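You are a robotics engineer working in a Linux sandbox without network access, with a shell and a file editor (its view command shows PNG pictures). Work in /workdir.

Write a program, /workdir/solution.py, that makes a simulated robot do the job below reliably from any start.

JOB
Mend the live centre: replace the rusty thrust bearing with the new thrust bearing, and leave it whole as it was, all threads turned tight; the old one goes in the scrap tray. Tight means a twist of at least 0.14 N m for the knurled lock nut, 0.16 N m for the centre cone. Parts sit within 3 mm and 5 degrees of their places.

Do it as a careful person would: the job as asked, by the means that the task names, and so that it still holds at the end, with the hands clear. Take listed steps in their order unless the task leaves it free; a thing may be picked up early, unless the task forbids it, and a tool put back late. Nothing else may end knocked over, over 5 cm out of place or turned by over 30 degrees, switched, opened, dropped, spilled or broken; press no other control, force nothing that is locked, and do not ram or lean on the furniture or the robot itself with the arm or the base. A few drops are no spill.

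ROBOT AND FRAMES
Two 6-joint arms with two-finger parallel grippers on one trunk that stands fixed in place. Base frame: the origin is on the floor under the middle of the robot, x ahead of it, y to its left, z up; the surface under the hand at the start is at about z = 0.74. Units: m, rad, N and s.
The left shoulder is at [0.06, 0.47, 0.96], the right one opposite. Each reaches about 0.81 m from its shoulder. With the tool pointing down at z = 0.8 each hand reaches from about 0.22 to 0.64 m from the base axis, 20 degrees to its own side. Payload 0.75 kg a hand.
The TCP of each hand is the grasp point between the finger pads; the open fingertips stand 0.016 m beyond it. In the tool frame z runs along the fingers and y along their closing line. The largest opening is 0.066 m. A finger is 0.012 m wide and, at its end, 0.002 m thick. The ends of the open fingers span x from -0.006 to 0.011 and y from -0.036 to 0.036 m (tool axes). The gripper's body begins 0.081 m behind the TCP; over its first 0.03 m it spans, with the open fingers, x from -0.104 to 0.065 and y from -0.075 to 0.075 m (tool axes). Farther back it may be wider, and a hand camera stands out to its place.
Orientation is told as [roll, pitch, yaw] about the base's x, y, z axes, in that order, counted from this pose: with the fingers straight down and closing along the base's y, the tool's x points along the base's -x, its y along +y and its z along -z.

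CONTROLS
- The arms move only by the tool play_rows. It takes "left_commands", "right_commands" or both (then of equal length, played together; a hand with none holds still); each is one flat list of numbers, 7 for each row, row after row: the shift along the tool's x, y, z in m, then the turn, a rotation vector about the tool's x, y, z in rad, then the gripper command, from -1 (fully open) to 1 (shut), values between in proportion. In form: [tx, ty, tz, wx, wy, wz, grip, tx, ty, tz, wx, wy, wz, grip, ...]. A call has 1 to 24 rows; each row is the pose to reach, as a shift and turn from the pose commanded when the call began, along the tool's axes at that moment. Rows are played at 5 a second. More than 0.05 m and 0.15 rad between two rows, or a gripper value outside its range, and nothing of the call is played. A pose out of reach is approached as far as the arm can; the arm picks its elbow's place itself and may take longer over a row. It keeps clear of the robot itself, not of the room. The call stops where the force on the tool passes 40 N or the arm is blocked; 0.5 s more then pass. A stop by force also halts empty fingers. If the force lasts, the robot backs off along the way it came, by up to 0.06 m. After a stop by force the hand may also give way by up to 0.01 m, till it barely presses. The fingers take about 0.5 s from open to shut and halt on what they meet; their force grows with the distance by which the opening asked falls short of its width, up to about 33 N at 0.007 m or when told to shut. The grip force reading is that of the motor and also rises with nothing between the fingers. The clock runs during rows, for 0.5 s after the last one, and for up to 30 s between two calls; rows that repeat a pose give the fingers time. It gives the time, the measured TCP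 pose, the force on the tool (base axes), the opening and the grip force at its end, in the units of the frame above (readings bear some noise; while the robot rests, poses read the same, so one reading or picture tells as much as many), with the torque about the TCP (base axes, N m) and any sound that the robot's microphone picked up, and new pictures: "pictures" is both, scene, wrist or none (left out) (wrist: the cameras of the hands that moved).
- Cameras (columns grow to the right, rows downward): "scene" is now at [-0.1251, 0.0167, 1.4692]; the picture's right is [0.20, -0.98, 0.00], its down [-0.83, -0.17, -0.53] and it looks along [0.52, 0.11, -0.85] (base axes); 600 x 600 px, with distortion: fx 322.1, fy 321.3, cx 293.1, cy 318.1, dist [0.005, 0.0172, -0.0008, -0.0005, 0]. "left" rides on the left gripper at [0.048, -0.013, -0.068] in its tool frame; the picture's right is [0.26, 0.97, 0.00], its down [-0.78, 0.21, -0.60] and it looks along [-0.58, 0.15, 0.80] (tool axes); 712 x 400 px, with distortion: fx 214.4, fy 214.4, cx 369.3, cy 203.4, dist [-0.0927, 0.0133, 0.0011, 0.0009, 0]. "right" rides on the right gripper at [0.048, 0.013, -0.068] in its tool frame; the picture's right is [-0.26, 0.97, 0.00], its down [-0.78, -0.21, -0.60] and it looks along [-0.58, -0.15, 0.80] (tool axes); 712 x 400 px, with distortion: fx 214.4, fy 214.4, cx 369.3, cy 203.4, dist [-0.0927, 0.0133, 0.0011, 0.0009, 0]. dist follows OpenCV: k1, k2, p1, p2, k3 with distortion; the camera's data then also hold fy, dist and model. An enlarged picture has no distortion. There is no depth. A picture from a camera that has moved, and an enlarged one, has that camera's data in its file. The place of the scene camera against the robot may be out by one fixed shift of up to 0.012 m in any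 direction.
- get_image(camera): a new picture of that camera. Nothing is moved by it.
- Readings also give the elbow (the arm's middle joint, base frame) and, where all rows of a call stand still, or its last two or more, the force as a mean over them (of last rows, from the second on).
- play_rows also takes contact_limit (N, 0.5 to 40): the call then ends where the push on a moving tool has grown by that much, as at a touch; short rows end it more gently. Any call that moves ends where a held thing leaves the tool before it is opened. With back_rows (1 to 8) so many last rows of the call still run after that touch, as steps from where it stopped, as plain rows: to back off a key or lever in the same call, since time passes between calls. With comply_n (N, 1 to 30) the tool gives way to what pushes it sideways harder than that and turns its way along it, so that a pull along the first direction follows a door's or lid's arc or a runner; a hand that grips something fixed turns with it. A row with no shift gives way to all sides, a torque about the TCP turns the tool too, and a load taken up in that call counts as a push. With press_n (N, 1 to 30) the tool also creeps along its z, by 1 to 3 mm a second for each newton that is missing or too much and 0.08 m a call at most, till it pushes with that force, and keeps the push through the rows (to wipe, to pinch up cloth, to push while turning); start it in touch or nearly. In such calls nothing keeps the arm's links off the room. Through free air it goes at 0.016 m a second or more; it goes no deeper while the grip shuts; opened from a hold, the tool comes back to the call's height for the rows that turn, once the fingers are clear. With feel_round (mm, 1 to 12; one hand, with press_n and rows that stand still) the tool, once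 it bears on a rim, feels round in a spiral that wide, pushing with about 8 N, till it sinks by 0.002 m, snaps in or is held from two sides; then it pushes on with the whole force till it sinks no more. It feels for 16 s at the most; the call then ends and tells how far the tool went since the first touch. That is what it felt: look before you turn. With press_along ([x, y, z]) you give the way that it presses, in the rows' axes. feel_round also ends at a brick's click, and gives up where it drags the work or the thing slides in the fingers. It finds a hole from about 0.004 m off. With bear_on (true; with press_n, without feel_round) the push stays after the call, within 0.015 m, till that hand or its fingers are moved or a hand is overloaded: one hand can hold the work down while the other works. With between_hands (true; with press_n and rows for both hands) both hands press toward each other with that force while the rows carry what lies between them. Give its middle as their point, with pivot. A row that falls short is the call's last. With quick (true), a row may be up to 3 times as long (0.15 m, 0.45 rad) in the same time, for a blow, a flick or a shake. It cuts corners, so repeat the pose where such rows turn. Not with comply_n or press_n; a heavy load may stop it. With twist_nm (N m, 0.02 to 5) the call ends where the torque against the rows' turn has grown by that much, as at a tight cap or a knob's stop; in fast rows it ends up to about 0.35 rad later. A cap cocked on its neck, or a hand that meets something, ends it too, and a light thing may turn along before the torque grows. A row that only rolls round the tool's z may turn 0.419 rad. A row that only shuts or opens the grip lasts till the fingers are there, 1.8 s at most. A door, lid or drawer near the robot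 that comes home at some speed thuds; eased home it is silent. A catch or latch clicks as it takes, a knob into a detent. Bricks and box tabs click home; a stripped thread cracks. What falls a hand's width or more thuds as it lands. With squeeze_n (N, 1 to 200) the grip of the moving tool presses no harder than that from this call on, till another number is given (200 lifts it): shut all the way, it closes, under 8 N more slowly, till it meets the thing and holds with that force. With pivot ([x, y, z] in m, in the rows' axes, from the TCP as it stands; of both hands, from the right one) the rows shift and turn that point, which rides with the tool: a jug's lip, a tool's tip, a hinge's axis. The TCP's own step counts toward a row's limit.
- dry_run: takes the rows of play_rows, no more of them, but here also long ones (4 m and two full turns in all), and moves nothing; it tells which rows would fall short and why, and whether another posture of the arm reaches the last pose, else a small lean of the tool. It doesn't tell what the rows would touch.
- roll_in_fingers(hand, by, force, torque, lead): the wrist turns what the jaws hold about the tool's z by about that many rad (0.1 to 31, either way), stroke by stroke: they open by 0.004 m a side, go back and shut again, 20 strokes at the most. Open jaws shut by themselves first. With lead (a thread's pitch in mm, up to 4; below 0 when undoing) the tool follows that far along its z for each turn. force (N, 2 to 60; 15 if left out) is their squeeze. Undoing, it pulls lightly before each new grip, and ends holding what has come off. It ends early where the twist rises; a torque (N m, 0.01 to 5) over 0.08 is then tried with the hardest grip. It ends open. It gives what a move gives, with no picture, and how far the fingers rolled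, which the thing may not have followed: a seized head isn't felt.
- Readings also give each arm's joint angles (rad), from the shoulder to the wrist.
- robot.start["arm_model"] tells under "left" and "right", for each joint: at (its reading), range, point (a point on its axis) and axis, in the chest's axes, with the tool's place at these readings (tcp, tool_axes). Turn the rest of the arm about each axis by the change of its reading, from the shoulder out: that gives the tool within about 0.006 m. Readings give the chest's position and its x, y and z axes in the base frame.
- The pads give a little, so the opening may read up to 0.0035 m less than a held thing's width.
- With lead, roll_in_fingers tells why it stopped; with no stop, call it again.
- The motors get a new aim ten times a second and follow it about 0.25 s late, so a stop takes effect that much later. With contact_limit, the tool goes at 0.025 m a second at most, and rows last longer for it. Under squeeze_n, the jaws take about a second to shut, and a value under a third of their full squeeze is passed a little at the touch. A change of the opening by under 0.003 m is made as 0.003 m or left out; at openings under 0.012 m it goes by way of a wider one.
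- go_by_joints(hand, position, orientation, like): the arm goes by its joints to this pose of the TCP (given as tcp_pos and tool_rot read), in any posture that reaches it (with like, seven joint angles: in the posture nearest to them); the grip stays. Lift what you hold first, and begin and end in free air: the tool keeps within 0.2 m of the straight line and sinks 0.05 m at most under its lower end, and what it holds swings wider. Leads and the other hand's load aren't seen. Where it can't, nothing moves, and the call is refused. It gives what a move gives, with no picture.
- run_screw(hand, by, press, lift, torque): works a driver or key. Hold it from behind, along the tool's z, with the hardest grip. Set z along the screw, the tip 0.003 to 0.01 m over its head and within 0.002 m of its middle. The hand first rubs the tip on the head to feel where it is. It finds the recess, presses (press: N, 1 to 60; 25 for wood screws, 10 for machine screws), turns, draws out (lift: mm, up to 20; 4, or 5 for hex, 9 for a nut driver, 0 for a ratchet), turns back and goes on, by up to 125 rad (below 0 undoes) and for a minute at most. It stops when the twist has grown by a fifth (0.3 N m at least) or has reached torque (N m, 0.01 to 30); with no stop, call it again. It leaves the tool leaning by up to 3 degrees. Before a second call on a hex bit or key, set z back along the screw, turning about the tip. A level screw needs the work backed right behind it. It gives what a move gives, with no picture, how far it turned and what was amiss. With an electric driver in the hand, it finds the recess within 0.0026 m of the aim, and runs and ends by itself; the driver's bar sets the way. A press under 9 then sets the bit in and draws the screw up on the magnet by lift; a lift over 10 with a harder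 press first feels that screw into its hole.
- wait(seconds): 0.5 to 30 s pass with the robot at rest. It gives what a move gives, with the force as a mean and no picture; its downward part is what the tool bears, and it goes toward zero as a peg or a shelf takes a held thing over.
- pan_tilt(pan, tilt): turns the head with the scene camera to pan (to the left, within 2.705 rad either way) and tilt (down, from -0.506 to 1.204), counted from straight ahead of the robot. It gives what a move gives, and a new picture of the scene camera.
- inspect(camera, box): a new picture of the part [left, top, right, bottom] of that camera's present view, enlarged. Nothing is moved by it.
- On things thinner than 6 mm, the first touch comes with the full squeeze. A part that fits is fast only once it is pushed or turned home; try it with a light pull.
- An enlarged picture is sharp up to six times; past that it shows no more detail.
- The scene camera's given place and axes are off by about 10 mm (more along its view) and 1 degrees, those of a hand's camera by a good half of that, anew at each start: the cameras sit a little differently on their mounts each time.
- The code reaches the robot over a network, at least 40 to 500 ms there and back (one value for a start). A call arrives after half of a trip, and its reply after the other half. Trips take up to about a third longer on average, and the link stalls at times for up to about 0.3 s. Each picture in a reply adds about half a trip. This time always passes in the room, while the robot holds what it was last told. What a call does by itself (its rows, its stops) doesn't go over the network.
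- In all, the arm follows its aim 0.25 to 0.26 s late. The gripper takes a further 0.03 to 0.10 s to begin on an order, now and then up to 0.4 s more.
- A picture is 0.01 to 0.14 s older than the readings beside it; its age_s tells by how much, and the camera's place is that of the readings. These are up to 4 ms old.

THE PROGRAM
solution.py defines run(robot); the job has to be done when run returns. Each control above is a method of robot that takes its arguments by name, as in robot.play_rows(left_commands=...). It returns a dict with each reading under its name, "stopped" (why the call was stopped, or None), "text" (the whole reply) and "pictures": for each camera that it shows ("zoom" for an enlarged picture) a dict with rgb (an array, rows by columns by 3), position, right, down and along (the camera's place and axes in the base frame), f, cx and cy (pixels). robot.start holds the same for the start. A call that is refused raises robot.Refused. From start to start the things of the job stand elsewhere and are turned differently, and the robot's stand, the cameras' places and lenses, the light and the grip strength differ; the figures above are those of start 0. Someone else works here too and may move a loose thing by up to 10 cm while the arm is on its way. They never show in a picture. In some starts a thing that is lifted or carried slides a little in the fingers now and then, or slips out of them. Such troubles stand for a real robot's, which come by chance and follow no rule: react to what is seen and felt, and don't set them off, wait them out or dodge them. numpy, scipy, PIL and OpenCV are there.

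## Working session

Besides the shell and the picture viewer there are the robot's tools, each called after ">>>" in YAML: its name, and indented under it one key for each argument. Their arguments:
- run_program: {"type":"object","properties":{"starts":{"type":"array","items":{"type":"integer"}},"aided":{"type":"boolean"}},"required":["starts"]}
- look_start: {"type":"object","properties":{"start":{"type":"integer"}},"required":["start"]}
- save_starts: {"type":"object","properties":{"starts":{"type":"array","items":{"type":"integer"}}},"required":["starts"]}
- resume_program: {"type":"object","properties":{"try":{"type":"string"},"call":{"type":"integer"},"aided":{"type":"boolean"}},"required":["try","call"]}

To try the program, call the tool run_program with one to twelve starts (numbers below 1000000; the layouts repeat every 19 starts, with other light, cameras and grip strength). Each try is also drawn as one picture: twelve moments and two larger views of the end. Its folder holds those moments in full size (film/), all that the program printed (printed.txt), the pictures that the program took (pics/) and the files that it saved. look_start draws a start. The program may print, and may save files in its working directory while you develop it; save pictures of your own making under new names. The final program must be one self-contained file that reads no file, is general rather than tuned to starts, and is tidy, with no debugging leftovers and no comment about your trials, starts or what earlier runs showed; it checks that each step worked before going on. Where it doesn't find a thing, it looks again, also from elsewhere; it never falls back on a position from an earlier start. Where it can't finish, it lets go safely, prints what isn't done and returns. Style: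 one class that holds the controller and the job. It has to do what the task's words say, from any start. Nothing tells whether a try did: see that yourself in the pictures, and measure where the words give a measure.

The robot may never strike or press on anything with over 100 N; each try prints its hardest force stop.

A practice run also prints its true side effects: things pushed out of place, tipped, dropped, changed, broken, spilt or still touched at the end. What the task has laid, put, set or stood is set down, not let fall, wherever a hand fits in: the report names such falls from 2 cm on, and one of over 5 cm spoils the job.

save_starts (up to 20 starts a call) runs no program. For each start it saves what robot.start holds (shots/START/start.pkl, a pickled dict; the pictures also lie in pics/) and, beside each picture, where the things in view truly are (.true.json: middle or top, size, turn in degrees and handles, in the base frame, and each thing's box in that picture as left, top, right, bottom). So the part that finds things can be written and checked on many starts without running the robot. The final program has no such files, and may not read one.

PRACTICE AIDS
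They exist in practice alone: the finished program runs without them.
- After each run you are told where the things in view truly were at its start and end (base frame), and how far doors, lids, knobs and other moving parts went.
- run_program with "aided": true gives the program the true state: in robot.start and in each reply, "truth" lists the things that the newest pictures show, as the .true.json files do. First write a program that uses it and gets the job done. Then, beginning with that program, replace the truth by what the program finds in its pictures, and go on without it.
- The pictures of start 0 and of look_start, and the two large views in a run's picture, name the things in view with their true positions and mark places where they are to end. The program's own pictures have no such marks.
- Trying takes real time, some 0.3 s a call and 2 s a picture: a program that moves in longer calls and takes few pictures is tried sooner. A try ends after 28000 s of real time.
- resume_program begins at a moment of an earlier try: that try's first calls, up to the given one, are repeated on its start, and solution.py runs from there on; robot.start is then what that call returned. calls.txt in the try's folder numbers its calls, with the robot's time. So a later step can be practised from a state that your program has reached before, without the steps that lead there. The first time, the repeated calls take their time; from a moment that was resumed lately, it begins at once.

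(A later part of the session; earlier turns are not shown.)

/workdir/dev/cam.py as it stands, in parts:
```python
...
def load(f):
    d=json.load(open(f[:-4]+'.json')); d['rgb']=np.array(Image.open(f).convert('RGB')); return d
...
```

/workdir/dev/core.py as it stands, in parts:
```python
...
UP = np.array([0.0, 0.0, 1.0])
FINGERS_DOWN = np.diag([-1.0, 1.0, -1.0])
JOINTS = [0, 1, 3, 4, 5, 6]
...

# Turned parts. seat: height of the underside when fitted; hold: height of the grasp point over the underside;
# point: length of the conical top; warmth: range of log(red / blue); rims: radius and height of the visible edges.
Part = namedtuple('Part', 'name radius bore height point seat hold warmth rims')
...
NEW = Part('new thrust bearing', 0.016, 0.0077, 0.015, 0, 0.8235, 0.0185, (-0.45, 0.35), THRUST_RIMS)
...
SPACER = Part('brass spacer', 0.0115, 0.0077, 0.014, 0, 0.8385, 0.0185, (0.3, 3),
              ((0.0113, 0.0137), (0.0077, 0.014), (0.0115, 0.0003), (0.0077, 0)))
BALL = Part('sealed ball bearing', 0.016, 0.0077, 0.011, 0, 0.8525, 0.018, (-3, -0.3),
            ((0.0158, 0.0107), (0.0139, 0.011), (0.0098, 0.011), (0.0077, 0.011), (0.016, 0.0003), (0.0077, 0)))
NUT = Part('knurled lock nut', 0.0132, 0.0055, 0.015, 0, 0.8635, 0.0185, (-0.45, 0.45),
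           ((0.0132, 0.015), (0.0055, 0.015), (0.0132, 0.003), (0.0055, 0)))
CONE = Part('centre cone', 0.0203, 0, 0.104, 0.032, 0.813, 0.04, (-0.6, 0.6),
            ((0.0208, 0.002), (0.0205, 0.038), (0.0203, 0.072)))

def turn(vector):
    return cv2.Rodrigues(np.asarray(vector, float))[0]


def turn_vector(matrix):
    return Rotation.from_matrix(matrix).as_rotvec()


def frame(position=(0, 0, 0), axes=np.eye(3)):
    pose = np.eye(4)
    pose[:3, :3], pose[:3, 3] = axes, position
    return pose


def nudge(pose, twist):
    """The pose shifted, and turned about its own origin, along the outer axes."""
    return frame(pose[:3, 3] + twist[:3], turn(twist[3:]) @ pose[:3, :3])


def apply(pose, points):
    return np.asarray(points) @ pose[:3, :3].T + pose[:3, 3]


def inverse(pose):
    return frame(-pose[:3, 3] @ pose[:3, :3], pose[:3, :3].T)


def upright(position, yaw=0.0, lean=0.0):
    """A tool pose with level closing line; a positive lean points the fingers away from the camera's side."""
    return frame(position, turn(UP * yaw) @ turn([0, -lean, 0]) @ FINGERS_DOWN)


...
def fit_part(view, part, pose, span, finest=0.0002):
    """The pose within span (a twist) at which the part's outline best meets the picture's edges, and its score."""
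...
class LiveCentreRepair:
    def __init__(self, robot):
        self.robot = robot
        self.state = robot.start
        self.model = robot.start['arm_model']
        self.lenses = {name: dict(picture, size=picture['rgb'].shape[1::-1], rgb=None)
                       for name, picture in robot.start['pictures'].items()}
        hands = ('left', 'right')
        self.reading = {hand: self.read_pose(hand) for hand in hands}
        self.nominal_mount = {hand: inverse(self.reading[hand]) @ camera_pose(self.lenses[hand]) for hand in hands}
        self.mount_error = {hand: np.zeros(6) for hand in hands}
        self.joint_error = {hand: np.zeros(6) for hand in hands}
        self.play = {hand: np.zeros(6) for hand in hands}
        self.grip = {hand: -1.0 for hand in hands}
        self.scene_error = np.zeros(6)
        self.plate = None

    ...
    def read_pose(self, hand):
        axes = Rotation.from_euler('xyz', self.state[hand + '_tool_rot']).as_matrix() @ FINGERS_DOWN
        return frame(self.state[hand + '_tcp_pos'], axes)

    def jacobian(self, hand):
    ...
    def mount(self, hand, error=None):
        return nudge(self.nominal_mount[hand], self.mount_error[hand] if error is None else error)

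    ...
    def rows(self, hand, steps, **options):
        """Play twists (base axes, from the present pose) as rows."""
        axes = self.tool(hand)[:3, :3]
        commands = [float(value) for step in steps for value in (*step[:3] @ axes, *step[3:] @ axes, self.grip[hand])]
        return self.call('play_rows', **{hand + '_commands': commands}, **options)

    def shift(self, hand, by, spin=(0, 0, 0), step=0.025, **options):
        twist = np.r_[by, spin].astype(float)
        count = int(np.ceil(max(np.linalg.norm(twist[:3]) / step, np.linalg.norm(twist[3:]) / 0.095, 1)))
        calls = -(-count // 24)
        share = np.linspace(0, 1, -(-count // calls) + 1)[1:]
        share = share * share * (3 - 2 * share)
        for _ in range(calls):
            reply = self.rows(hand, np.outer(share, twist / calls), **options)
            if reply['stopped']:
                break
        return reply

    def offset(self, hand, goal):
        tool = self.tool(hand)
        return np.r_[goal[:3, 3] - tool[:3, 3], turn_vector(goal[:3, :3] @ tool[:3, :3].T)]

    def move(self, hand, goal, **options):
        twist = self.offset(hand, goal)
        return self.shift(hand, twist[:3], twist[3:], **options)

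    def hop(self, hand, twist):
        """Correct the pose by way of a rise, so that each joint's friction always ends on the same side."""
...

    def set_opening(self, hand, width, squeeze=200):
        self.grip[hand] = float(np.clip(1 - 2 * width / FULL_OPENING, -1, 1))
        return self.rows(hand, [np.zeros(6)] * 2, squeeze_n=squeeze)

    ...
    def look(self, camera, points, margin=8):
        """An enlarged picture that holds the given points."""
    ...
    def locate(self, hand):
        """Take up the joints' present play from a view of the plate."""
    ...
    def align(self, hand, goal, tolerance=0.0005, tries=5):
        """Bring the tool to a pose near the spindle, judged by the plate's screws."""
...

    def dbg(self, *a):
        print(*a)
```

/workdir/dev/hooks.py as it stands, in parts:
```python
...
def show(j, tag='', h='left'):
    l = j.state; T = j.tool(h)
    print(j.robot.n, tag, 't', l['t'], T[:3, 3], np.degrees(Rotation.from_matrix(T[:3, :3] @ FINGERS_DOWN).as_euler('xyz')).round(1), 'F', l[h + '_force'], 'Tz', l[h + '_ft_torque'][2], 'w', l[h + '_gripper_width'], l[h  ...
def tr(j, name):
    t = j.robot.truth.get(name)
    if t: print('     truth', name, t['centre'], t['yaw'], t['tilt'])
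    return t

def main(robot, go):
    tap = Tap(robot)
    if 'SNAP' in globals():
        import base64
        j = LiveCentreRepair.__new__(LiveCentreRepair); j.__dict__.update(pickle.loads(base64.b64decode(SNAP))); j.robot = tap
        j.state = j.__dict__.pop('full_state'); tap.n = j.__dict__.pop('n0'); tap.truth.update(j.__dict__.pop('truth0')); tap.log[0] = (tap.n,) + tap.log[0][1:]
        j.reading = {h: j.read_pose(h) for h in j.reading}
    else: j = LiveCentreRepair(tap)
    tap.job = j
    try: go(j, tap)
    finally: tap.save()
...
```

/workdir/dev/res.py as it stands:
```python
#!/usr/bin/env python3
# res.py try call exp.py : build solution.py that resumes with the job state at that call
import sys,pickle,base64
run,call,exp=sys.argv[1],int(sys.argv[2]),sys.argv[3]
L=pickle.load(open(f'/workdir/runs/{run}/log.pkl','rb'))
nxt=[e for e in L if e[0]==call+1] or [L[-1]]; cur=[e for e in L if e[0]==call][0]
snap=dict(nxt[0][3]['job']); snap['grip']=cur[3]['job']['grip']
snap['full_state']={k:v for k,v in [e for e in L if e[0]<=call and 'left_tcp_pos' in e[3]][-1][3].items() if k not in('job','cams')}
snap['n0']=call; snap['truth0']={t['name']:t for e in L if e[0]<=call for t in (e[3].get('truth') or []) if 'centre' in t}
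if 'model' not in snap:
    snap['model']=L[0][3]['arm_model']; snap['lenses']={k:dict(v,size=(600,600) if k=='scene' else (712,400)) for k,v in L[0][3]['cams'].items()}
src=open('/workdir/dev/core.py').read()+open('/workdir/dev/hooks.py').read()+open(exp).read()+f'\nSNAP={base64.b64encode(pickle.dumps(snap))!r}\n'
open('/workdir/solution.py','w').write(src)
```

View /tmp/m1.png

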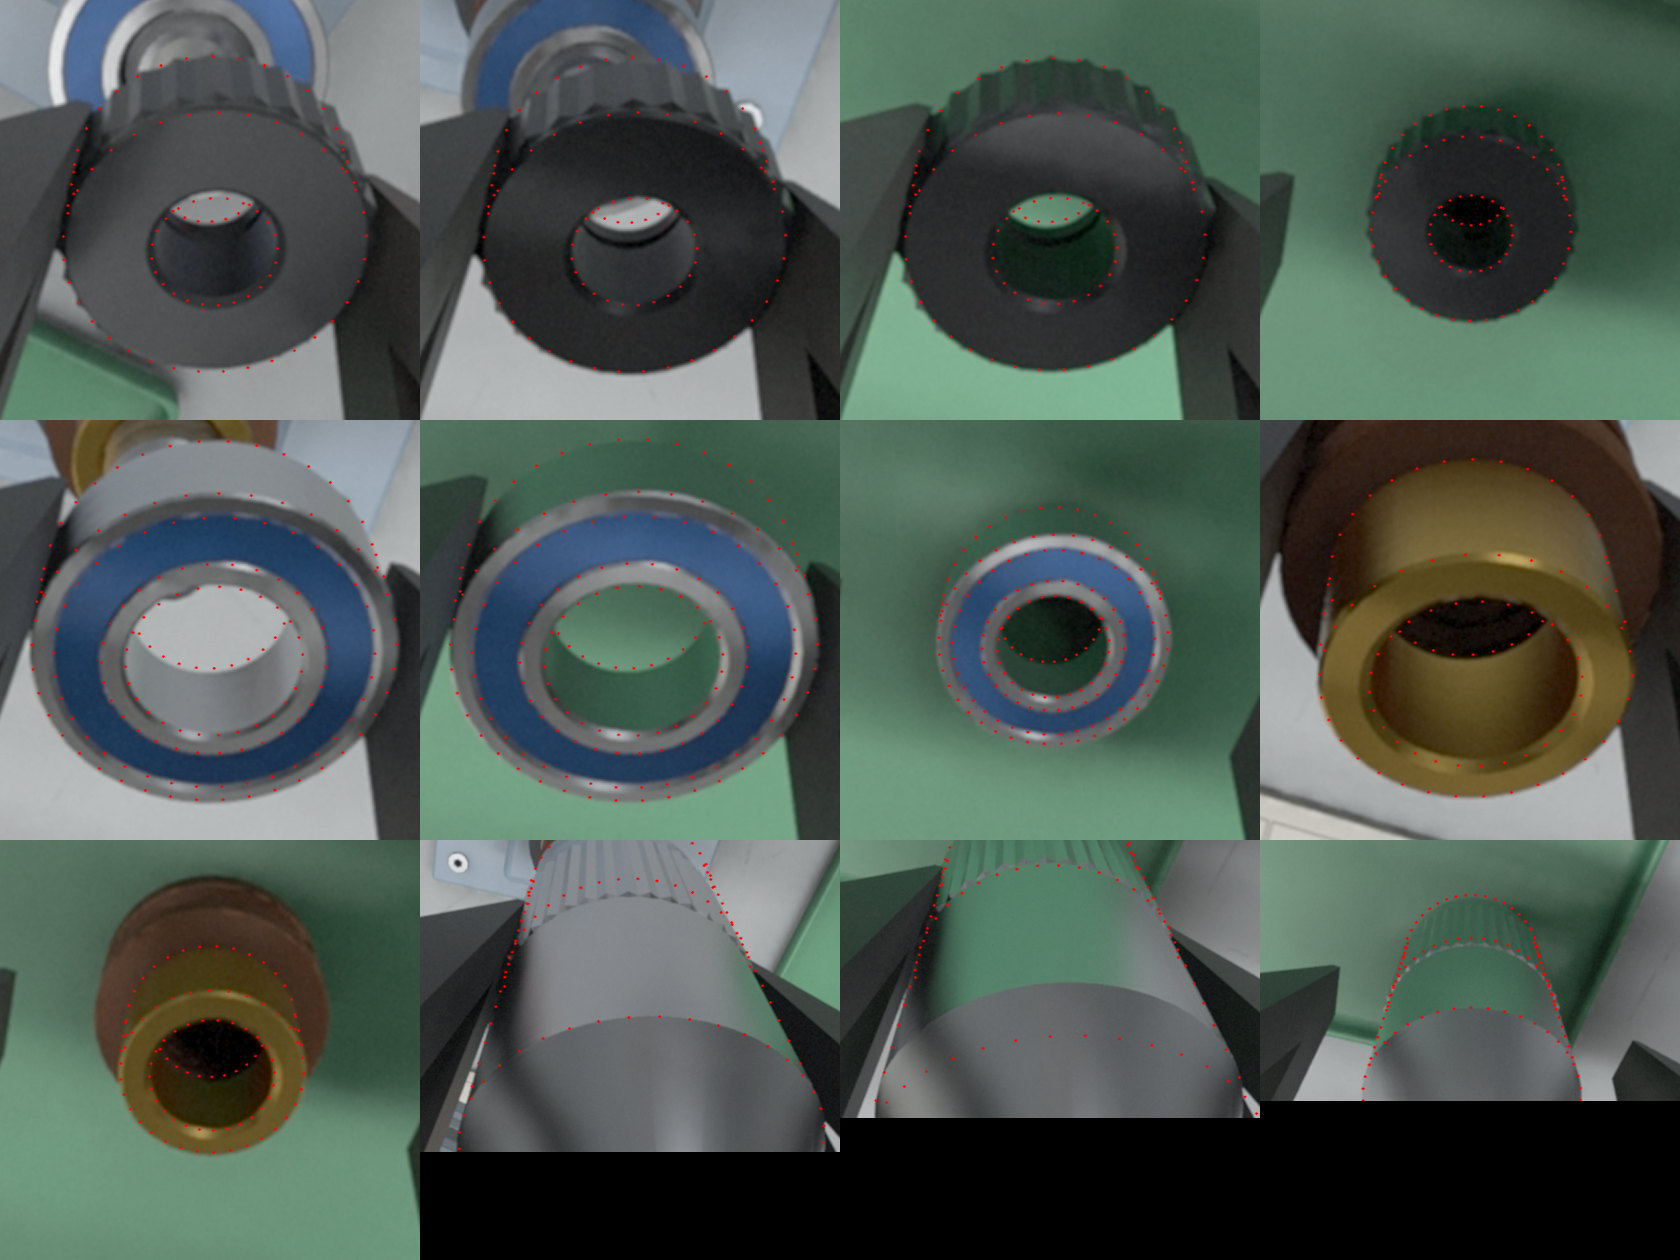

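```bash
cd /workdir; python3 - <<'E'
s=open('dev/core.py').read()
s=s.replace("((0.0208, 0.002), (0.0205, 0.038), (0.0203, 0.072))","((0.0208, 0.002), (0.0205, 0.0425), (0.0203, 0.072))").replace("(0.0055, 0.015), (0.0132, 0.003), (0.0055, 0)","(0.006, 0.015), (0.0132, 0.003), (0.006, 0)").replace("0.0132, 0.0055, 0.015","0.0132, 0.006, 0.015")
s=s.replace('''    def dbg(self''','''    # ---------------------------------------------------------------- handling parts

    def look_at_part(self, camera, part, pose, span):
        reach = part.radius + max(span[:2]) + 0.004
        corners = itertools.product((-reach, reach), (-reach, reach), (0, part.height - part.point))
        view = self.look(camera, apply(pose, list(corners)))
        return fit_part(view, part, pose, span)

    def measure_hold(self, hand, part, guess):
        """The pose of the held part in the tool frame."""
        tool = self.tool(hand)
        corners = itertools.product((-0.024, 0.024), (-0.024, 0.024), (-0.004, part.height - part.point))
        view = self.look(hand, apply(tool @ guess, list(corners)))
        view.pose = self.mount(hand)
        hold, score = fit_part(view, part, guess, [0.006, 0.0005, 0.008, 0, 0, 0])
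        self.dbg('  hold', part.name, (hold[:3, 3] * 1e3).round(1), round(score, 2))
        return hold

    def grasp_pose(self, part, place, yaw, lean=0.0):
        tool = upright(place + UP * part.hold, yaw, lean)
        return nudge(tool, np.r_[-0.002 * tool[:3, 0], 0, 0, 0])

    def pick(self, hand, part, place, yaw, lean=0.0):
        self.set_opening(hand, 2 * part.radius + 0.018)
        above = max(0.03, part.height - part.hold + 0.025)
        self.move(hand, self.grasp_pose(part, place + UP * above, yaw, lean))
        pose, score = self.look_at_part(hand, part, frame(place), [0.02, 0.02, 0, 0, 0, 0])
        self.dbg('  pick', ((pose[:3, 3] - place) * 1e3).round(1), round(score, 2))
        self.hop(hand, self.offset(hand, self.grasp_pose(part, pose[:3, 3] + UP * above, yaw, lean)))
        self.move(hand, self.grasp_pose(part, pose[:3, 3] + UP * 0.003, yaw, lean), step=0.008)
        for attempt in range(4):
            pose, score = self.look_at_part(hand, part, pose, [0.004, 0.004, 0.003, 0, 0, 0])
            twist = self.offset(hand, self.grasp_pose(part, pose[:3, 3], yaw, lean))
            self.dbg('  pick', ((pose[:3, 3] - place) * 1e3).round(1), round(score, 2), (twist[:3] * 1e3).round(1))
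            if attempt == 3 or np.abs(twist[:3]).max() < 0.0012:
                break
            self.hop(hand, twist)
        self.set_opening(hand, 0)
        hold = inverse(self.tool(hand)) @ pose
        hold[1, 3] = 0
        return hold

    def dbg(self''')
open('dev/core.py','w').write(s)
E
cat > dev/e9.py <<'E'
def go(j, tap):
    h = 'left'; c = j.plate[:3, 3] * [1, 1, 0]
    def pic(name):
        j.look('scene', [c + [0.04, 0.04, 0.92], c + [-0.04, -0.04, 0.8]]); return tr(j, name)
    yaw = -0.7
    t = np.array([0.309, 0.144, 0.74])
    j.move(h, upright([0.309, 0.144, 0.9], -0.9))
    hold = j.pick(h, NEW, t, 2.4 - np.pi); show(j, 'picked')
    j.shift(h, UP * 0.16); j.move(h, upright(c + UP * 0.915, yaw))
    hold = j.measure_hold(h, NEW, hold); tr(j, 'thrust bearing')
    R = upright(c, yaw)[:3, :3]
    for d in ((0, 0), (0.0015, 0), (0, 0.002), (-0.003, 0), (0, -0.004), (0, 0)):
        goal = frame(c + [d[0], d[1], 0.887] - R @ hold[:3, 3], R)
        j.align(h, goal, tries=3); show(j, 'over %s' % (d,))
        j.shift(h, -UP * 0.075, step=0.004, contact_limit=5); show(j, 'down'); pic('thrust bearing')
        hold = j.measure_hold(h, NEW, hold); j.locate(h); print('    part', apply(j.tool(h), hold[:3, 3]))
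        j.shift(h, UP * (0.92 - j.tool(h)[2, 3]), step=0.006); hold = j.measure_hold(h, NEW, hold)
E
python3 dev/res.py 011_start0 300 dev/e9.py
```

```text
(no output)
```

>>> resume_program:
  try: "011_start0"
  call: 300
  aided: true

```text
start 0: the program ran to its end; ended at 576 s after 95 calls; force stops 0; side effects: thrust bearing is still touched; picture: runs/014_start0/film.png
truly, at the start (base frame, m): thrust bearing middle [0.309, 0.144, 0.747], turned 104.0 degrees; centre cone middle [0.43, 0.13, 0.865], turned -90.0 degrees; scrap tray top [0.423, -0.107, 0.744], turned 67.0 degrees; scrap tray middle [0.423, -0.107, 0.755], turned 67.0 degrees; green parts tray middle [0.43, 0.355, 0.746], turned -90.0 degrees
truly, at the end (base frame, m): thrust bearing middle [0.427, 0.133, 0.897], turned 106.0 degrees; brass spacer middle [0.383, 0.388, 0.766], turned 68.0 degrees; sealed ball bearing middle [0.432, 0.318, 0.749], turned 65.0 degrees; knurled lock nut middle [0.379, 0.318, 0.751], turned -176.0 degrees; centre cone middle [0.483, 0.428, 0.796], turned 15.0 degrees; rusty thrust bearing middle [0.383, 0.387, 0.751], turned 165.0 degrees; scrap tray top [0.423, -0.107, 0.744], turned 67.0 degrees; leaflet middle [0.704, 0.122, 0.873], turned -100.0 degrees; scrap tray middle [0.423, -0.107, 0.755], turned 67.0 degrees; green parts tray middle [0.429, 0.369, 0.746], turned -90.0 degrees
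]
363 over (-0.003, 0) t 534.6 [0.4277 0.1286 0.9041] [  0.1   0.2 -39.9] F [1.4, -1.1, 1.4] Tz 0.03 w 0.0311 33.4
364 play_rows STOPPED stopped in row 9 (left hand): the force on the tool changed by as much as was asked; the commanded pose now li
364 down t 537.4 [0.4301 0.1287 0.8797] [  0.1  -0.2 -39.8] F [0.6, -1.7, 0.0] Tz -0.03 w 0.0311 33.5
     truth thrust bearing [0.428, 0.131, 0.869] 107.0 1
  hold new thrust bearing [ 2.   0.1 18. ] 0.5
  locate 3 [ 0.04 -0.04  0.01 -0.03  0.03  0.04] 0.2
    part [0.4287 0.1306 0.8622]
  hold new thrust bearing [ 2.   0.1 18. ] 0.48
  locate 3 [ 0.03 -0.03  0.   -0.01  0.02  0.02] 0.2
  align [ 4.7 -8.6 -2.4] [-1.6 -1.7 -0.5]
  locate 3 [ 0.01 -0.04 -0.02  0.02 -0.01 -0.01] 0.1
  align [ -0.3   3.8 -14.6] [1.2 1.  0.5]
  locate 3 [ 0.01 -0.01  0.   -0.02 -0.02  0.03] 0.1
  align [-0.9 -0.3 -4.2] [ 0.2  0.4 -0. ]
  locate 3 [ 0.02 -0.03 -0.   -0.   -0.    0.  ] 0.2
  align [-0.1  0.8 -0.4] [ 0.  -0.1  0. ]
376 over (0, -0.004) t 551.5 [0.4316 0.1238 0.9054] [ -0.    0.  -40.1] F [0.4, -0.6, 0.5] Tz -0.03 w 0.0311 33.5
377 play_rows STOPPED stopped in row 7 (left hand): the force on the tool changed by as much as was asked; the commanded pose now li
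377 down t 553.6 [0.4309 0.1242 0.8961] [ -0.    0.2 -40. ] F [-4.5, 3.9, -0.6] Tz 0.0 w 0.0309 32.7
     truth thrust bearing [0.429, 0.126, 0.886] 106.0 3
  hold new thrust bearing [ 1.6  0.1 18.2] 0.46
  locate 3 [ 0.02 -0.03  0.   -0.01  0.    0.02] 0.2
    part [0.4298 0.1257 0.8783]
  hold new thrust bearing [ 1.5  0.2 18.3] 0.46
  locate 3 [ 0.05 -0.01 -0.   -0.03 -0.04  0.04] 0.1
  align [ 1.9  2.4 -1.6] [-1.2 -1.3 -0.1]
  locate 3 [ 0.01 -0.03 -0.01 -0.02  0.    0.01] 0.1
  align [-1.3  2.1 -9.1] [0.6 0.7 0.1]
  locate 3 [ 0.03 -0.04 -0.01  0.   -0.    0.02] 0.1
  align [-0.5  0.3 -6.5] [0.5 0.5 0. ]
  locate 3 [ 0.03 -0.02  0.   -0.03 -0.01  0.02] 0.2
  align [-0.4  1.3 -3.4] [ 0.1  0.1 -0. ]
389 over (0, 0) t 567.0 [0.4314 0.1276 0.9087] [ -0.   -0.2 -40.1] F [-0.3, 0.1, 1.1] Tz 0.03 w 0.0309 33.0
390 play_rows STOPPED stopped in row 18 (left hand): the force on the tool changed by as much as was asked; the commanded pose now l
390 down t 571.5 [0.4321 0.1278 0.8405] [ -0.1  -0.4 -39.9] F [-0.4, 1.2, 0.7] Tz 0.0 w 0.0309 32.9
     truth thrust bearing [0.43, 0.13, 0.831] 106.0 0
  hold new thrust bearing [ 2.8 -0.9 15.5] 0.2
  locate 3 [ 0.   -0.06  0.01 -0.01  0.08  0.01] 0.2
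    part [0.4292 0.1297 0.8256]
  hold new thrust bearing [ 2.   0.2 18. ] 0.45
```

```bash
cd /workdir; grep -v -E "locate|STOPPED" runs/014_start0/printed.txt | cut -c1-150 | head -62
```

```text
  pick [ 0.6 -1.   0. ] 0.47
  pick [ 0.2 -0.6  0.1] 0.39 [-2.2  1.5 -4.6]
  pick [ 0.1 -0.9 -0.3] 0.36 [ 3.3 -1.7  0.9]
  pick [ 0.6 -0.6 -0. ] 0.35 [ 0.8  1.3 -0.8]
  pick [ 1.  -1.1 -0.8] 0.39 [ 0.  -1.5 -0.1]
314 picked t 466.0 [0.3118 0.1424 0.758 ] [ -0.2  -0.1 -42.5] F [-0.1, -0.4, 6.3] Tz 0.01 w 0.0311 32.8
  hold new thrust bearing [ 2.1  0.1 18. ] 0.4
     truth thrust bearing [0.428, 0.132, 0.917] 107.0 1
  align [  1.2  -2.1 -23. ] [ 0.2  0.3 -0.4]
  align [-2.2  1.3 -2.5] [ 0.5  0.6 -0.4]
  align [0.3 1.5 0.1] [0.1 0.  0.5]
  align [-0.3  1.1 -1.5] [-0.  -0.1 -0. ]
324 over (0, 0) t 478.3 [0.4319 0.1275 0.9064] [ -0.    0.1 -40.1] F [-0.2, -0.8, 1.3] Tz -0.01 w 0.0311 33.0
325 down t 482.6 [0.4318 0.1281 0.8409] [ -0.1   0.5 -40.1] F [-3.1, 2.1, -1.6] Tz -0.01 w 0.0311 33.1
     truth thrust bearing [0.43, 0.13, 0.831] 107.0 0
  hold new thrust bearing [ 2.1  0.1 17.8] 0.26
    part [0.4301 0.1303 0.8236]
  hold new thrust bearing [ 2.1  0.1 17.8] 0.4
  align [ 3.9 -2.7 -2. ] [-1.4 -1.6 -0.1]
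  align [ -1.9   1.  -11.4] [ 0.8  0.8 -0.1]
  align [-0.4  2.2 -7.8] [0.5 0.6 0. ]
  align [1.2 0.5 1. ] [-0.2 -0.1  0. ]
337 over (0.0015, 0) t 498.0 [0.4318 0.1281 0.9038] [  0.    0.2 -40.2] F [0.7, -1.6, 0.6] Tz 0.0 w 0.0311 32.6
338 down t 500.8 [0.4322 0.1278 0.8778] [ -0.    0.2 -40.1] F [-0.5, 0.8, -0.6] Tz -0.01 w 0.0311 33.0
     truth thrust bearing [0.43, 0.13, 0.868] 107.0 1
  hold new thrust bearing [ 1.7  0.2 18.3] 0.47
    part [0.4309 0.1297 0.8601]
  hold new thrust bearing [ 1.7  0.1 18.2] 0.46
  align [ 0.8 -0.7 -3.6] [-1.3 -1.6 -0. ]
  align [ -2.4   1.8 -16.6] [1.  1.3 0.1]
  align [ 0.8  1.6 -2.4] [0.3 0.5 0. ]
  align [-0.9 -0.4  0.6] [-0.1 -0.3  0.1]
350 over (0, 0.002) t 514.7 [0.4321 0.1312 0.9046] [ -0.1   0.2 -40.2] F [0.6, -1.0, 1.0] Tz -0.02 w 0.0311 33.3
351 down t 519.1 [0.4326 0.1278 0.8411] [ -0.3  -0.4 -40.4] F [0.2, 1.1, 1.9] Tz 0.0 w 0.0311 32.5
     truth thrust bearing [0.43, 0.13, 0.831] 106.0 1
  hold new thrust bearing [ 1.8  0.2 18.1] 0.28
    part [0.431  0.1298 0.8232]
  hold new thrust bearing [ 1.8  0.1 18.1] 0.45
  align [-1.7 -2.1 -1.9] [-0.7 -1.3  0.3]
  align [ -1.7   1.9 -13.9] [ 0.9  1.  -0.1]
  align [-1.1  0.9 -4.9] [0.6 0.6 0.2]
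  align [0.6 0.1 1. ] [-0.2 -0.1 -0.2]
363 over (-0.003, 0) t 534.6 [0.4277 0.1286 0.9041] [  0.1   0.2 -39.9] F [1.4, -1.1, 1.4] Tz 0.03 w 0.0311 33.4
364 down t 537.4 [0.4301 0.1287 0.8797] [  0.1  -0.2 -39.8] F [0.6, -1.7, 0.0] Tz -0.03 w 0.0311 33.5
     truth thrust bearing [0.428, 0.131, 0.869] 107.0 1
  hold new thrust bearing [ 2.   0.1 18. ] 0.5
    part [0.4287 0.1306 0.8622]
  hold new thrust bearing [ 2.   0.1 18. ] 0.48
  align [ 4.7 -8.6 -2.4] [-1.6 -1.7 -0.5]
  align [ -0.3   3.8 -14.6] [1.2 1.  0.5]
  align [-0.9 -0.3 -4.2] [ 0.2  0.4 -0. ]
  align [-0.1  0.8 -0.4] [ 0.  -0.1  0. ]
376 over (0, -0.004) t 551.5 [0.4316 0.1238 0.9054] [ -0.    0.  -40.1] F [0.4, -0.6, 0.5] Tz -0.03 w 0.0311 33.5
377 down t 553.6 [0.4309 0.1242 0.8961] [ -0.    0.2 -40. ] F [-4.5, 3.9, -0.6] Tz 0.0 w 0.0309 32.7
     truth thrust bearing [0.429, 0.126, 0.886] 106.0 3
  hold new thrust bearing [ 1.6  0.1 18.2] 0.46
    part [0.4298 0.1257 0.8783]
  hold new thrust bearing [ 1.5  0.2 18.3] 0.46
  align [ 1.9  2.4 -1.6] [-1.2 -1.3 -0.1]
  align [-1.3  2.1 -9.1] [0.6 0.7 0.1]
  align [-0.5  0.3 -6.5] [0.5 0.5 0. ]
  align [-0.4  1.3 -3.4] [ 0.1  0.1 -0. ]
```

```bash
cd /workdir; cat > dev/fr.py <<'E'
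import sys; sys.path.insert(0,'/workdir/dev')
from off import *
def track(run,h='left'):
    L=pickle.load(open(f'/workdir/runs/{run}/log.pkl','rb'))
    j=LiveCentreRepair.__new__(LiveCentreRepair); j.model=L[0][3].get('arm_model') or L[1][3]['job']['model']; j.state=L[0][3]; j.reading={h:j.read_pose(h)}
    C=j.reading[h].copy(); q0=np.array(j.state[h+'_joint angles'])[JOINTS]; out=[]
    for n,name,kw,d in L[1:]:
        if name!='play_rows' or h+'_commands' not in kw: continue
        r=np.reshape(kw[h+'_commands'],(-1,7)); C=C@frame(r[-1,:3],turn(r[-1,3:6])); j.state=d; M=j.reading[h]=j.read_pose(h)
        if d['stopped']: C=M.copy()
        tw=np.r_[C[:3,3]-M[:3,3],turn_vector(C[:3,:3]@M[:3,:3].T)]; e=np.linalg.solve(j.jacobian(h),tw); q=np.array(d[h+'_joint angles'])[JOINTS]
        out.append((n,len(r),bool(d['stopped']),e,q-q0,tw,np.array(d[h+'_force']),M[:3,3],d[h+'_gripper_width'],j.jacobian(h).T@np.r_[d[h+'_force'],d[h+'_ft_torque']])); q0=q
    return out
if __name__=='__main__':
    np.set_printoptions(precision=1,suppress=True,linewidth=200,formatter={'float':lambda x:'%6.1f'%x})
    for n,k,st,e,dq,tw,F,p,w,tau in track(sys.argv[1])[int(sys.argv[2]):int(sys.argv[3])]: print('%3d %2d'%(n,k),'S' if st else ' ','e',e*1e3,'dq',np.clip(dq*1e3,-999,999),'mm',tw[:3]*1e3,'tau',tau[:4]*10)
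E
python3 dev/fr.py 008_start0 0 34; python3 dev/fr.py 009_start3 4 18
```

```text
  2  8   e [   2.2    0.7    4.5    0.6  -11.5    0.1] dq [ 124.0  417.0 -138.0   -2.0 -290.0  129.0] mm [   0.1   -1.7   -1.7] tau [   1.4   -1.6   14.3    0.1]
  3  2   e [   0.5    1.6    4.7    2.8   -9.2   -3.7] dq [   1.0    0.0   -2.0   -3.0   -1.0    4.0] mm [  -0.0   -1.1   -2.2] tau [   2.6    1.9   11.1    1.5]
  5  2   e [   0.2   -0.1    7.0    2.8   -7.0   -4.0] dq [   0.0    2.0   -3.0    1.0    0.0    0.0] mm [  -0.6   -0.3   -2.1] tau [  -2.6    0.2    7.3   -1.3]
  7  1   e [   1.0   -2.4   12.4    4.8   -7.3   -3.0] dq [   0.0    0.0    5.0    0.0  -11.0   -4.0] mm [  -2.0    0.0   -2.5] tau [  -6.0   -7.0   -7.6   -3.4]
  9 11   e [  -4.6  -23.3    8.2    1.6   -4.8  -11.3] dq [ -71.0  -47.0  148.0    4.0  -73.0 -999.0] mm [   0.3    2.1    8.1] tau [  -3.0   -0.2  -18.6   -0.6]
 11 13   e [  -0.5    2.4   -0.5   -2.9   -1.2    1.9] dq [ -33.0   63.0 -120.0    5.0   10.0 -999.0] mm [   0.8    0.4   -1.0] tau [   1.6    3.3   16.5    0.3]
 13 15   e [   5.1  -17.9    6.2   -1.0   -2.8    1.7] dq [  26.0 -327.0  538.0   16.0 -420.0  999.0] mm [  -2.2   -0.7    5.6] tau [  -4.0    3.1  -15.5   -0.8]
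 15 18   e [   2.4    6.5   -7.8   -0.3    4.3    3.6] dq [  98.0  372.0 -620.0  -25.0  462.0  999.0] mm [  -0.1   -1.5   -0.9] tau [   0.7    4.9   18.2   -0.4]
 17 10   e [  -3.7  -21.4    9.5   -1.9   -7.5   -2.8] dq [ -28.0    5.0   79.0    4.0  -42.0 -923.0] mm [   1.1    1.9    7.6] tau [   2.2    2.3  -14.3    1.0]
 19  2   e [  -0.4   11.6  -15.6    4.6   -0.2   -2.9] dq [ -53.0   30.0  -39.0    7.0  -35.0  -47.0] mm [   2.3   -3.0   -1.1] tau [   1.6    3.1   16.6    0.2]
 21 10   e [   2.2    2.8   14.3    3.1   -8.8   -2.5] dq [   2.0   39.0  -50.0    3.0   14.0    2.0] mm [  -2.6    0.0   -5.6] tau [  -5.9   -9.0   -5.5   -2.8]
 23  8   e [   2.6    3.2   12.8    2.4   -9.5   -2.3] dq [   4.0   76.0  143.0    4.0 -206.0   -6.0] mm [  -3.0    0.4   -5.2] tau [  -3.1   -8.3   -7.0   -0.9]
 25 10   e [   0.8    2.9    7.4   -0.5   -4.5    1.1] dq [   0.0    0.0   12.0    0.0  -14.0    0.0] mm [  -1.5    1.0   -3.5] tau [   1.6   -6.8   -4.6    0.6]
 27 10   e [  -0.0    1.4    7.8   -0.6   -5.0    1.4] dq [   0.0    0.0   -4.0   -2.0    2.0    4.0] mm [  -1.1    1.2   -2.8] tau [   0.2  -11.5  -11.2    0.6]
 29 10   e [  -1.2    0.8   14.0   -1.0   -7.9    0.5] dq [   0.0    0.0   -8.0   -2.0    5.0    0.0] mm [  -1.6    2.6   -4.3] tau [  -1.7   -6.7   -4.7    0.1]
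 31 10   e [  -1.6   -0.9    5.6   -0.3   -3.4   -0.2] dq [  -2.0    0.0   17.0    0.0   -8.0    0.0] mm [  -0.2    1.3   -1.1] tau [   0.3   -9.6   -7.3    0.6]
 33 10   e [  -0.4   -2.1   14.8   -1.6  -12.4    0.8] dq [   0.0    0.0  -17.0    0.0   14.0    0.0] mm [  -1.1    1.7   -3.1] tau [   0.2   -6.5   -8.6    0.6]
 35  8   e [   0.1   -2.2    5.4   -2.0   -1.8   -1.5] dq [   0.0    0.0    8.0    0.0  -13.0 -999.0] mm [  -0.6    1.0   -0.4] tau [  -1.9   -6.3   -6.6   -0.9]
 36  2   e [  -0.0   -3.0    6.5   -1.7   -3.1   -0.7] dq [   0.0    0.0    0.0    0.0    2.0    0.0] mm [  -0.6    1.0   -0.3] tau [   4.3   -2.6    8.0    2.2]
 37  1   e [  -0.4   -3.1    6.6   -1.1   -3.6   42.7] dq [   0.0    2.0    0.0   -2.0    0.0   37.0] mm [  -0.5    1.0   -0.3] tau [   0.1   -6.6   -6.4   -2.0]
 38  1   e [  -1.0   -3.3    7.0    0.8   -3.8   42.4] dq [   0.0    0.0    0.0    0.0    0.0   78.0] mm [  -0.6    1.0   -0.3] tau [  -1.6  -14.2  -11.9   -3.0]
 39  1   e [  -0.5   -2.9    6.2   -0.6   -2.8   33.4] dq [   0.0    0.0    0.0    0.0    0.0   91.0] mm [  -0.6    1.0   -0.3] tau [   2.8  -23.9  -23.4   -0.5]
 40  1   e [  -0.9   -3.4    7.2    0.1   -4.4   28.8] dq [   0.0   -2.0    0.0    0.0    0.0   84.0] mm [  -0.5    1.0   -0.3] tau [   3.4  -20.7  -20.2   -0.5]
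 41  1   e [  -1.1   -2.9    6.2    0.8   -3.1   26.2] dq [   0.0    0.0    0.0    0.0    0.0   82.0] mm [  -0.5    1.0   -0.3] tau [   4.9  -16.8  -11.3    0.5]
 42  1   e [  -0.5   -3.3    7.3   -0.8   -4.6   13.5] dq [   0.0    0.0    0.0    0.0    0.0   94.0] mm [  -0.5    1.0   -0.4] tau [   5.3  -22.3  -20.6    0.9]
 43 12   e [  -1.3   -1.0    6.4   -1.3   -3.5    8.9] dq [   0.0    0.0    0.0    2.0    0.0  999.0] mm [  -0.3    1.5   -1.3] tau [   3.6    1.1    9.8    2.9]
 44  8   e [  -2.1  -45.9    1.4    6.7   15.1   -0.8] dq [   0.0    2.0  -28.0   -7.0   56.0    6.0] mm [   0.8   -1.0   22.6] tau [   0.6   86.5   25.8   -0.6]
 46  3   e [  -0.1    6.5   13.0    5.5  -32.3    0.5] dq [   0.0   -9.0   18.0    0.0  -26.0    0.0] mm [   0.7   -1.9   -6.8] tau [  -3.2  -66.2  -14.0   -0.6]
 47  2   e [   0.4    8.3    9.9    3.6  -32.1    1.6] dq [   0.0   -1.0    2.0    2.0    0.0    0.0] mm [   1.3   -2.3   -6.9] tau [  -3.6    7.0    8.6   -1.7]
 48 13   e [  -0.2    0.7    7.9    0.2   -6.7   -9.7] dq [   0.0    8.0    1.0    3.0  -25.0 -999.0] mm [  -0.8    0.9   -2.5] tau [   1.2   -3.8   -4.8    0.7]
 49  2   e [   0.5    1.0    6.7    1.0   -8.7   -2.2] dq [   0.0    0.0    0.0   -1.0    4.0   -7.0] mm [  -0.6   -0.0   -2.3] tau [   3.0  -35.2  -23.1    0.2]
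 50 13   e [  -0.9   -1.2    9.1   -2.1   -8.8    7.5] dq [   0.0    0.0    0.0    5.0    0.0  999.0] mm [  -0.1    1.3   -1.9] tau [  -2.6  -37.0  -24.6    0.8]
 51  8   e [  -0.3  -41.1   -8.6    0.0   27.2    0.7] dq [   0.0   -1.0  -17.0   -4.0   38.0    6.0] mm [   1.1   -0.8   23.0] tau [   1.3  107.3   33.8   -1.3]
 53  3   e [   1.8    7.7    8.5   -0.5  -25.4    1.5] dq [  -2.0   -6.0   12.0    0.0  -17.0    2.0] mm [   0.7   -1.7   -6.2] tau [  -4.8  -58.4   -4.4   -1.0]
  7 10   e [  -0.6    7.3    7.1    2.1   -2.8   -2.5] dq [   4.0    4.0   -1.0    0.0    0.0    1.0] mm [  -2.2    1.0   -4.8] tau [  -2.7   -5.7   -5.5   -1.2]
  9 10   e [  -0.4    8.4    8.9    2.1   -5.7   -2.4] dq [   0.0   -2.0   -4.0    0.0    2.0    0.0] mm [  -2.3    1.0   -5.7] tau [   3.7   -7.9   -8.9    1.3]
 11 10   e [  -0.9    6.9    9.6    2.1   -4.9   -2.8] dq [   0.0    2.0    0.0    0.0    0.0    0.0] mm [  -2.5    1.3   -5.3] tau [  -2.5   -3.4   -2.7   -1.6]
 13 10   e [  -0.9    5.8   11.2    2.1   -5.4   -2.9] dq [   0.0    0.0    0.0    0.0    0.0    0.0] mm [  -2.8    1.5   -5.3] tau [  -4.8   -8.8  -10.7   -2.5]
 15 10   e [  -1.0    8.0    5.3    2.1   -1.7   -3.0] dq [   0.0    0.0    4.0    0.0   -4.0    0.0] mm [  -1.8    1.0   -4.6] tau [  -1.3  -10.2   -8.9   -1.1]
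 17 23   e [  -1.2    8.0    7.2    2.1   -3.6   -3.2] dq [   0.0    0.0   -2.0    0.0    2.0    0.0] mm [  -2.0    1.2   -5.1] tau [  -3.4   -8.7   -7.9   -1.1]
 19 23   e [  -1.6    8.7    6.1    2.1   -3.2   -3.6] dq [   0.0   -2.0    2.0    0.0   -2.0    2.0] mm [  -1.7    1.2   -5.1] tau [   0.6   -9.1   -5.7   -0.0]
 21 23   e [  -1.6    8.4    7.4    2.1   -4.2   -3.6] dq [   0.0    0.0    0.0    2.0    2.0    0.0] mm [  -1.9    1.3   -5.3] tau [   0.4  -11.1  -10.2   -0.0]
 23 23   e [  -1.8    6.9    9.5    2.1   -4.9   -3.8] dq [   0.0    2.0   -4.0    0.0    2.0    0.0] mm [  -2.3    1.6   -5.3] tau [  -0.2   -8.5   -3.6    0.3]
 25 23   e [  -1.4    7.3    6.0    2.1   -1.7   -3.4] dq [   0.0    0.0    4.0    0.0   -2.0    0.0] mm [  -1.9    1.2   -4.5] tau [  -0.3   -9.7   -9.5    0.0]
 27 23   e [  -1.4    8.7    4.2    2.1   -1.3   -3.4] dq [   0.0   -2.0    1.0    0.0   -2.0    0.0] mm [  -1.5    1.0   -4.6] tau [  -3.0   -5.7   -9.1   -1.1]
 29 23   e [  -1.3    7.1    7.4    2.1   -2.9   -3.3] dq [   0.0    2.0   -3.0    0.0    2.0    0.0] mm [  -2.1    1.3   -4.8] tau [   3.2  -10.4   -8.3    1.2]
 31 23   e [  -1.8    7.0    6.4    3.0   -4.6   -6.2] dq [   0.0    0.0    2.0    0.0    0.0    0.0] mm [  -1.5    1.0   -4.5] tau [  -0.1   -8.8   -6.2   -0.1]
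 33 23   e [  -1.7    7.2    8.8    2.1   -4.4   -3.7] dq [   0.0    0.0   -4.0    0.0    2.0    0.0] mm [  -2.2    1.5   -5.2] tau [  -0.8   -8.2  -10.8   -0.1]
```

```bash
cd /workdir
python3 - <<'E'
s=open('dev/core.py').read()
a=s.index("    def shift(self, hand, by"); b=s.index("    def set_opening")
s=s[:a]+'''    def sides(self, hand, twist):
        """The side of its friction band on which each joint's command lies after this twist."""
        jacobian = self.jacobian(hand)
        joints = np.linalg.solve(jacobian.T @ jacobian + 1e-5 * np.eye(6), jacobian.T @ twist)
        return self.side[hand] + (np.sign(joints) - self.side[hand]) * np.minimum(np.abs(joints) / 0.003, 1)

    def take_slack(self, hand, twist):
        """The extra command that overcomes the joints' friction ahead of this twist."""
        before, self.side[hand] = self.side[hand], self.sides(hand, twist)
        return self.jacobian(hand) @ (SLACK * (self.side[hand] - before))

    def shift(self, hand, by, spin=(0, 0, 0), step=0.025, **options):
        twist = np.r_[by, spin].astype(float)
        count = int(np.ceil(max(np.linalg.norm(twist[:3]) / step, np.linalg.norm(twist[3:]) / 0.09, 1))) + 1
        calls = -(-count // 23)
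        share = np.linspace(0, 1, -(-count // calls) + 1)
        share = share * share * (3 - 2 * share)
        for _ in range(calls):
            slack = self.take_slack(hand, twist)
            if 'contact_limit' in options and np.linalg.norm(slack[:3]) > 0.002:
                self.rows(hand, [0.8 * slack])
                slack *= 0.2
            reply = self.rows(hand, slack + np.outer(share, twist / calls), **options)
            if reply['stopped']:
                self.side[hand] = np.zeros(6)
                break
            self.side[hand] = self.sides(hand, twist)
        return reply

    def offset(self, hand, goal):
        tool = self.tool(hand)
        return np.r_[goal[:3, 3] - tool[:3, 3], turn_vector(goal[:3, :3] @ tool[:3, :3].T)]

    def move(self, hand, goal, **options):
        twist = self.offset(hand, goal)
        return self.shift(hand, twist[:3], twist[3:], **options)

    def hop(self, hand, twist):
        """Correct the pose by way of a small rise, so that each joint's friction always ends on the same side."""
        if np.linalg.norm(twist[:3]) > 0.025 or np.linalg.norm(twist[3:]) > 0.12:
            return self.shift(hand, twist[:3], twist[3:])
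        rise = self.jacobian(hand) @ HOP
        top = twist + rise + self.take_slack(hand, twist + rise)
        end = top - rise + self.take_slack(hand, -rise)
        return self.rows(hand, [0.5 * top, top, top] + [end + rise * share ** 2 for share in np.linspace(1, 0, 8)])

'''+s[b:]
s=s.replace('''
# Turned parts.''','''SLACK = np.array([0.003, 0.013, 0.009, 0.002, 0.004, 0.005])
HOP = np.array([0.005, -0.012, -0.016, 0.004, 0.028, 0.008])

# Turned parts.''')
s=s.replace("        self.grip = {hand","        self.side = {hand: np.zeros(6) for hand in hands}\n        self.grip = {hand")
open('dev/core.py','w').write(s)
s=open('dev/hooks.py').read()
s=s.replace("        j.reading = {h: j.read_pose(h) for h in j.reading}\n","        j.reading = {h: j.read_pose(h) for h in j.reading}\n        j.__dict__.setdefault('side', {h: np.zeros(6) for h in j.reading})\n")
open('dev/hooks.py','w').write(s)
E
cat > dev/e10.py <<'E'
def go(j, tap):
    h = 'left'; c = j.plate[:3, 3] * [1, 1, 0]
    def pic(name):
        j.look('scene', [c + [0.04, 0.04, 0.92], c + [-0.04, -0.04, 0.8]]); return tr(j, name)
    yaw = -0.7; R = upright(c, yaw)[:3, :3]
    def over(part, hold, name):
        hold = j.measure_hold(h, part, hold)
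        j.align(h, frame(c + [0, 0, 0.886] - R @ hold[:3, 3], R), tries=5); show(j, 'over')
        j.shift(h, -UP * (0.896 - part.seat), step=0.004, contact_limit=6); show(j, 'down'); pic(name)
        return hold
    def leave(part):
        j.set_opening(h, 2 * part.radius + 0.014); j.look_at_part(h, part, frame(c + UP * part.seat), [0.001, 0.001, 0.004, 0, 0, 0]); j.shift(h, UP * (0.92 - j.tool(h)[2, 3]), step=0.01); show(j, 'up')
    hold = over(NEW, frame([0.002, 0, 0.018], FINGERS_DOWN), 'thrust bearing'); leave(NEW)
    for part, place, name in ((SPACER, [0.383, 0.388, 0.759], 'brass spacer'), (BALL, [0.432, 0.318, 0.744], 'sealed ball bearing'), (NUT, [0.379, 0.318, 0.744], 'knurled lock nut')):
        j.move(h, upright(place[:2] + [0.92], -0.3)); show(j, 'above')
        hold = j.pick(h, part._replace(hold=0.0205) if part is SPACER else part, np.array(place), -0.3); show(j, 'picked')
        j.shift(h, UP * (0.92 - j.tool(h)[2, 3])); show(j, 'lifted'); j.move(h, upright(c + UP * 0.92, yaw)); show(j, 'there')
        hold = over(part, hold, name)
        if part is not NUT: leave(part)
E
python3 dev/res.py 014_start0 395 dev/e10.py
```

```text
(no output)
```

>>> resume_program:
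  try: "014_start0"
  call: 395
  aided: true

```text
start 0: the program ran to its end; ended at 722 s after 97 calls; force stops 0; side effects: centre nut is still touched; picture: runs/015_start0/film.png
truly, at the start (base frame, m): thrust bearing middle [0.309, 0.144, 0.747], turned 104.0 degrees; centre cone middle [0.43, 0.13, 0.865], turned -90.0 degrees; scrap tray top [0.423, -0.107, 0.744], turned 67.0 degrees; scrap tray middle [0.423, -0.107, 0.755], turned 67.0 degrees; green parts tray middle [0.43, 0.355, 0.746], turned -90.0 degrees
truly, at the end (base frame, m): thrust bearing middle [0.43, 0.13, 0.831], turned 106.0 degrees; brass spacer middle [0.43, 0.13, 0.845], turned 46.0 degrees; sealed ball bearing middle [0.43, 0.13, 0.858], turned 41.0 degrees; knurled lock nut middle [0.43, 0.13, 0.88], turned 159.0 degrees; centre cone middle [0.483, 0.428, 0.796], turned 15.0 degrees; rusty thrust bearing middle [0.383, 0.387, 0.751], turned 165.0 degrees; scrap tray top [0.423, -0.107, 0.744], turned 67.0 degrees; leaflet middle [0.704, 0.122, 0.873], turned -100.0 degrees; scrap tray middle [0.423, -0.107, 0.755], turned 67.0 degrees; green parts tray middle [0.429, 0.369, 0.746], turned -90.0 degrees
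.01 w 0.0304 32.7
456 lifted t 669.8 [0.4382 0.317  0.9196] [  0.1   0.2 -16.5] F [0.4, -0.4, -4.3] Tz 0.0 w 0.0304 32.5
457 there t 672.4 [0.4312 0.1292 0.9215] [  0.5   0.2 -40.2] F [-5.2, 4.1, -1.0] Tz 0.04 w 0.0304 33.3
  hold sealed ball bearing [ 1.3  0.  17.3] 0.48
  locate 3 [ 0.01 -0.01 -0.    0.   -0.03 -0.  ] 0.0
  align [ -0.6  -0.3 -18.6] [-0.6  0.1  0.1]
  locate 3 [ 0.02 -0.04  0.   -0.02  0.06  0.02] 0.2
  align [ 1.5 -2.6  1.3] [-0.3 -0.2  0.1]
  locate 3 [ 0.   -0.03 -0.01 -0.02  0.01 -0.  ] 0.0
  align [-0.5  0.2 -0.4] [ 0.2  0.3 -0.4]
  locate 3 [ 0.03 -0.04  0.   -0.01  0.01  0.03] 0.3
  align [-0.5  0.9 -0.7] [-0.  -0.1  0.1]
  locate 3 [ 0.   -0.02  0.   -0.01  0.02  0.01] 0.1
  align [ 0.2 -0.2 -0. ] [ 0.  -0.1  0.1]
467 over t 684.8 [0.4309 0.1293 0.9033] [ -0.1   0.  -40.2] F [0.1, -0.7, 2.6] Tz 0.03 w 0.0304 33.1
468 play_rows STOPPED stopped in row 10 (left hand): the force on the tool changed by as much as was asked; the commanded pose now l
468 down t 687.7 [0.4311 0.129  0.8754] [ -0.    0.5 -40.2] F [1.2, -1.0, -2.3] Tz -0.04 w 0.0304 32.6
     truth sealed ball bearing [0.43, 0.13, 0.863] 41.0 2
472 up t 691.9 [0.431  0.1297 0.9185] [  0.1   0.7 -40.3] F [1.2, -1.5, -3.3] Tz 0.01 w 0.0464 0.0
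473 above t 694.5 [0.3786 0.3203 0.9189] [ -0.7   0.4 -17. ] F [5.4, -2.2, 0.2] Tz -0.04 w 0.0464 0.0
  pick [1.4 0.  0. ] 0.33
  pick [ 1.9  0.3 -0.2] 0.4 [ 0.7  0.2 -3.4]
  pick [ 2.   0.1 -0.5] 0.36 [-0.3 -1.   0.7]
482 picked t 708.0 [0.3829 0.3189 0.7608] [  0.1   0.2 -17.3] F [0.1, -0.7, 4.8] Tz -0.03 w 0.0254 32.8
483 lifted t 710.4 [0.3841 0.3199 0.9214] [  0.4   0.5 -16.7] F [0.6, -0.5, -3.5] Tz 0.04 w 0.0254 32.6
484 there t 713.0 [0.4322 0.1309 0.9212] [  0.4   0.5 -39.6] F [-4.8, 3.7, 0.4] Tz 0.03 w 0.0254 33.1
  hold knurled lock nut [ 1.9  0.  17.3] 0.44
  locate 3 [ 0.01 -0.01 -0.   -0.03 -0.04  0.02] 0.3
  align [ -1.   -2.2 -18.5] [-0.7 -0.1 -0.6]
  locate 3 [ 0.02 -0.05 -0.   -0.02  0.06  0.03] 0.1
  align [-0.5 -0.7  2.2] [-0.3  0.1  0. ]
  locate 3 [ 0.02 -0.02  0.   -0.03  0.01  0.04] 0.2
  align [ 0.  -0.2 -1.1] [ 0.  -0.1  0.1]
490 over t 719.4 [0.4314 0.129  0.9044] [ -0.1   0.1 -40.2] F [-0.3, -0.4, 1.4] Tz 0.01 w 0.0254 32.8
491 play_rows STOPPED stopped in row 8 (left hand): the force on the tool changed by as much as was asked; the commanded pose now li
491 down t 721.7 [0.4315 0.1283 0.8902] [ -0.1   0.1 -40.1] F [-5.1, 3.5, -0.7] Tz 0.01 w 0.0254 32.6
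     truth knurled lock nut [0.43, 0.13, 0.88] 159.0 0
```

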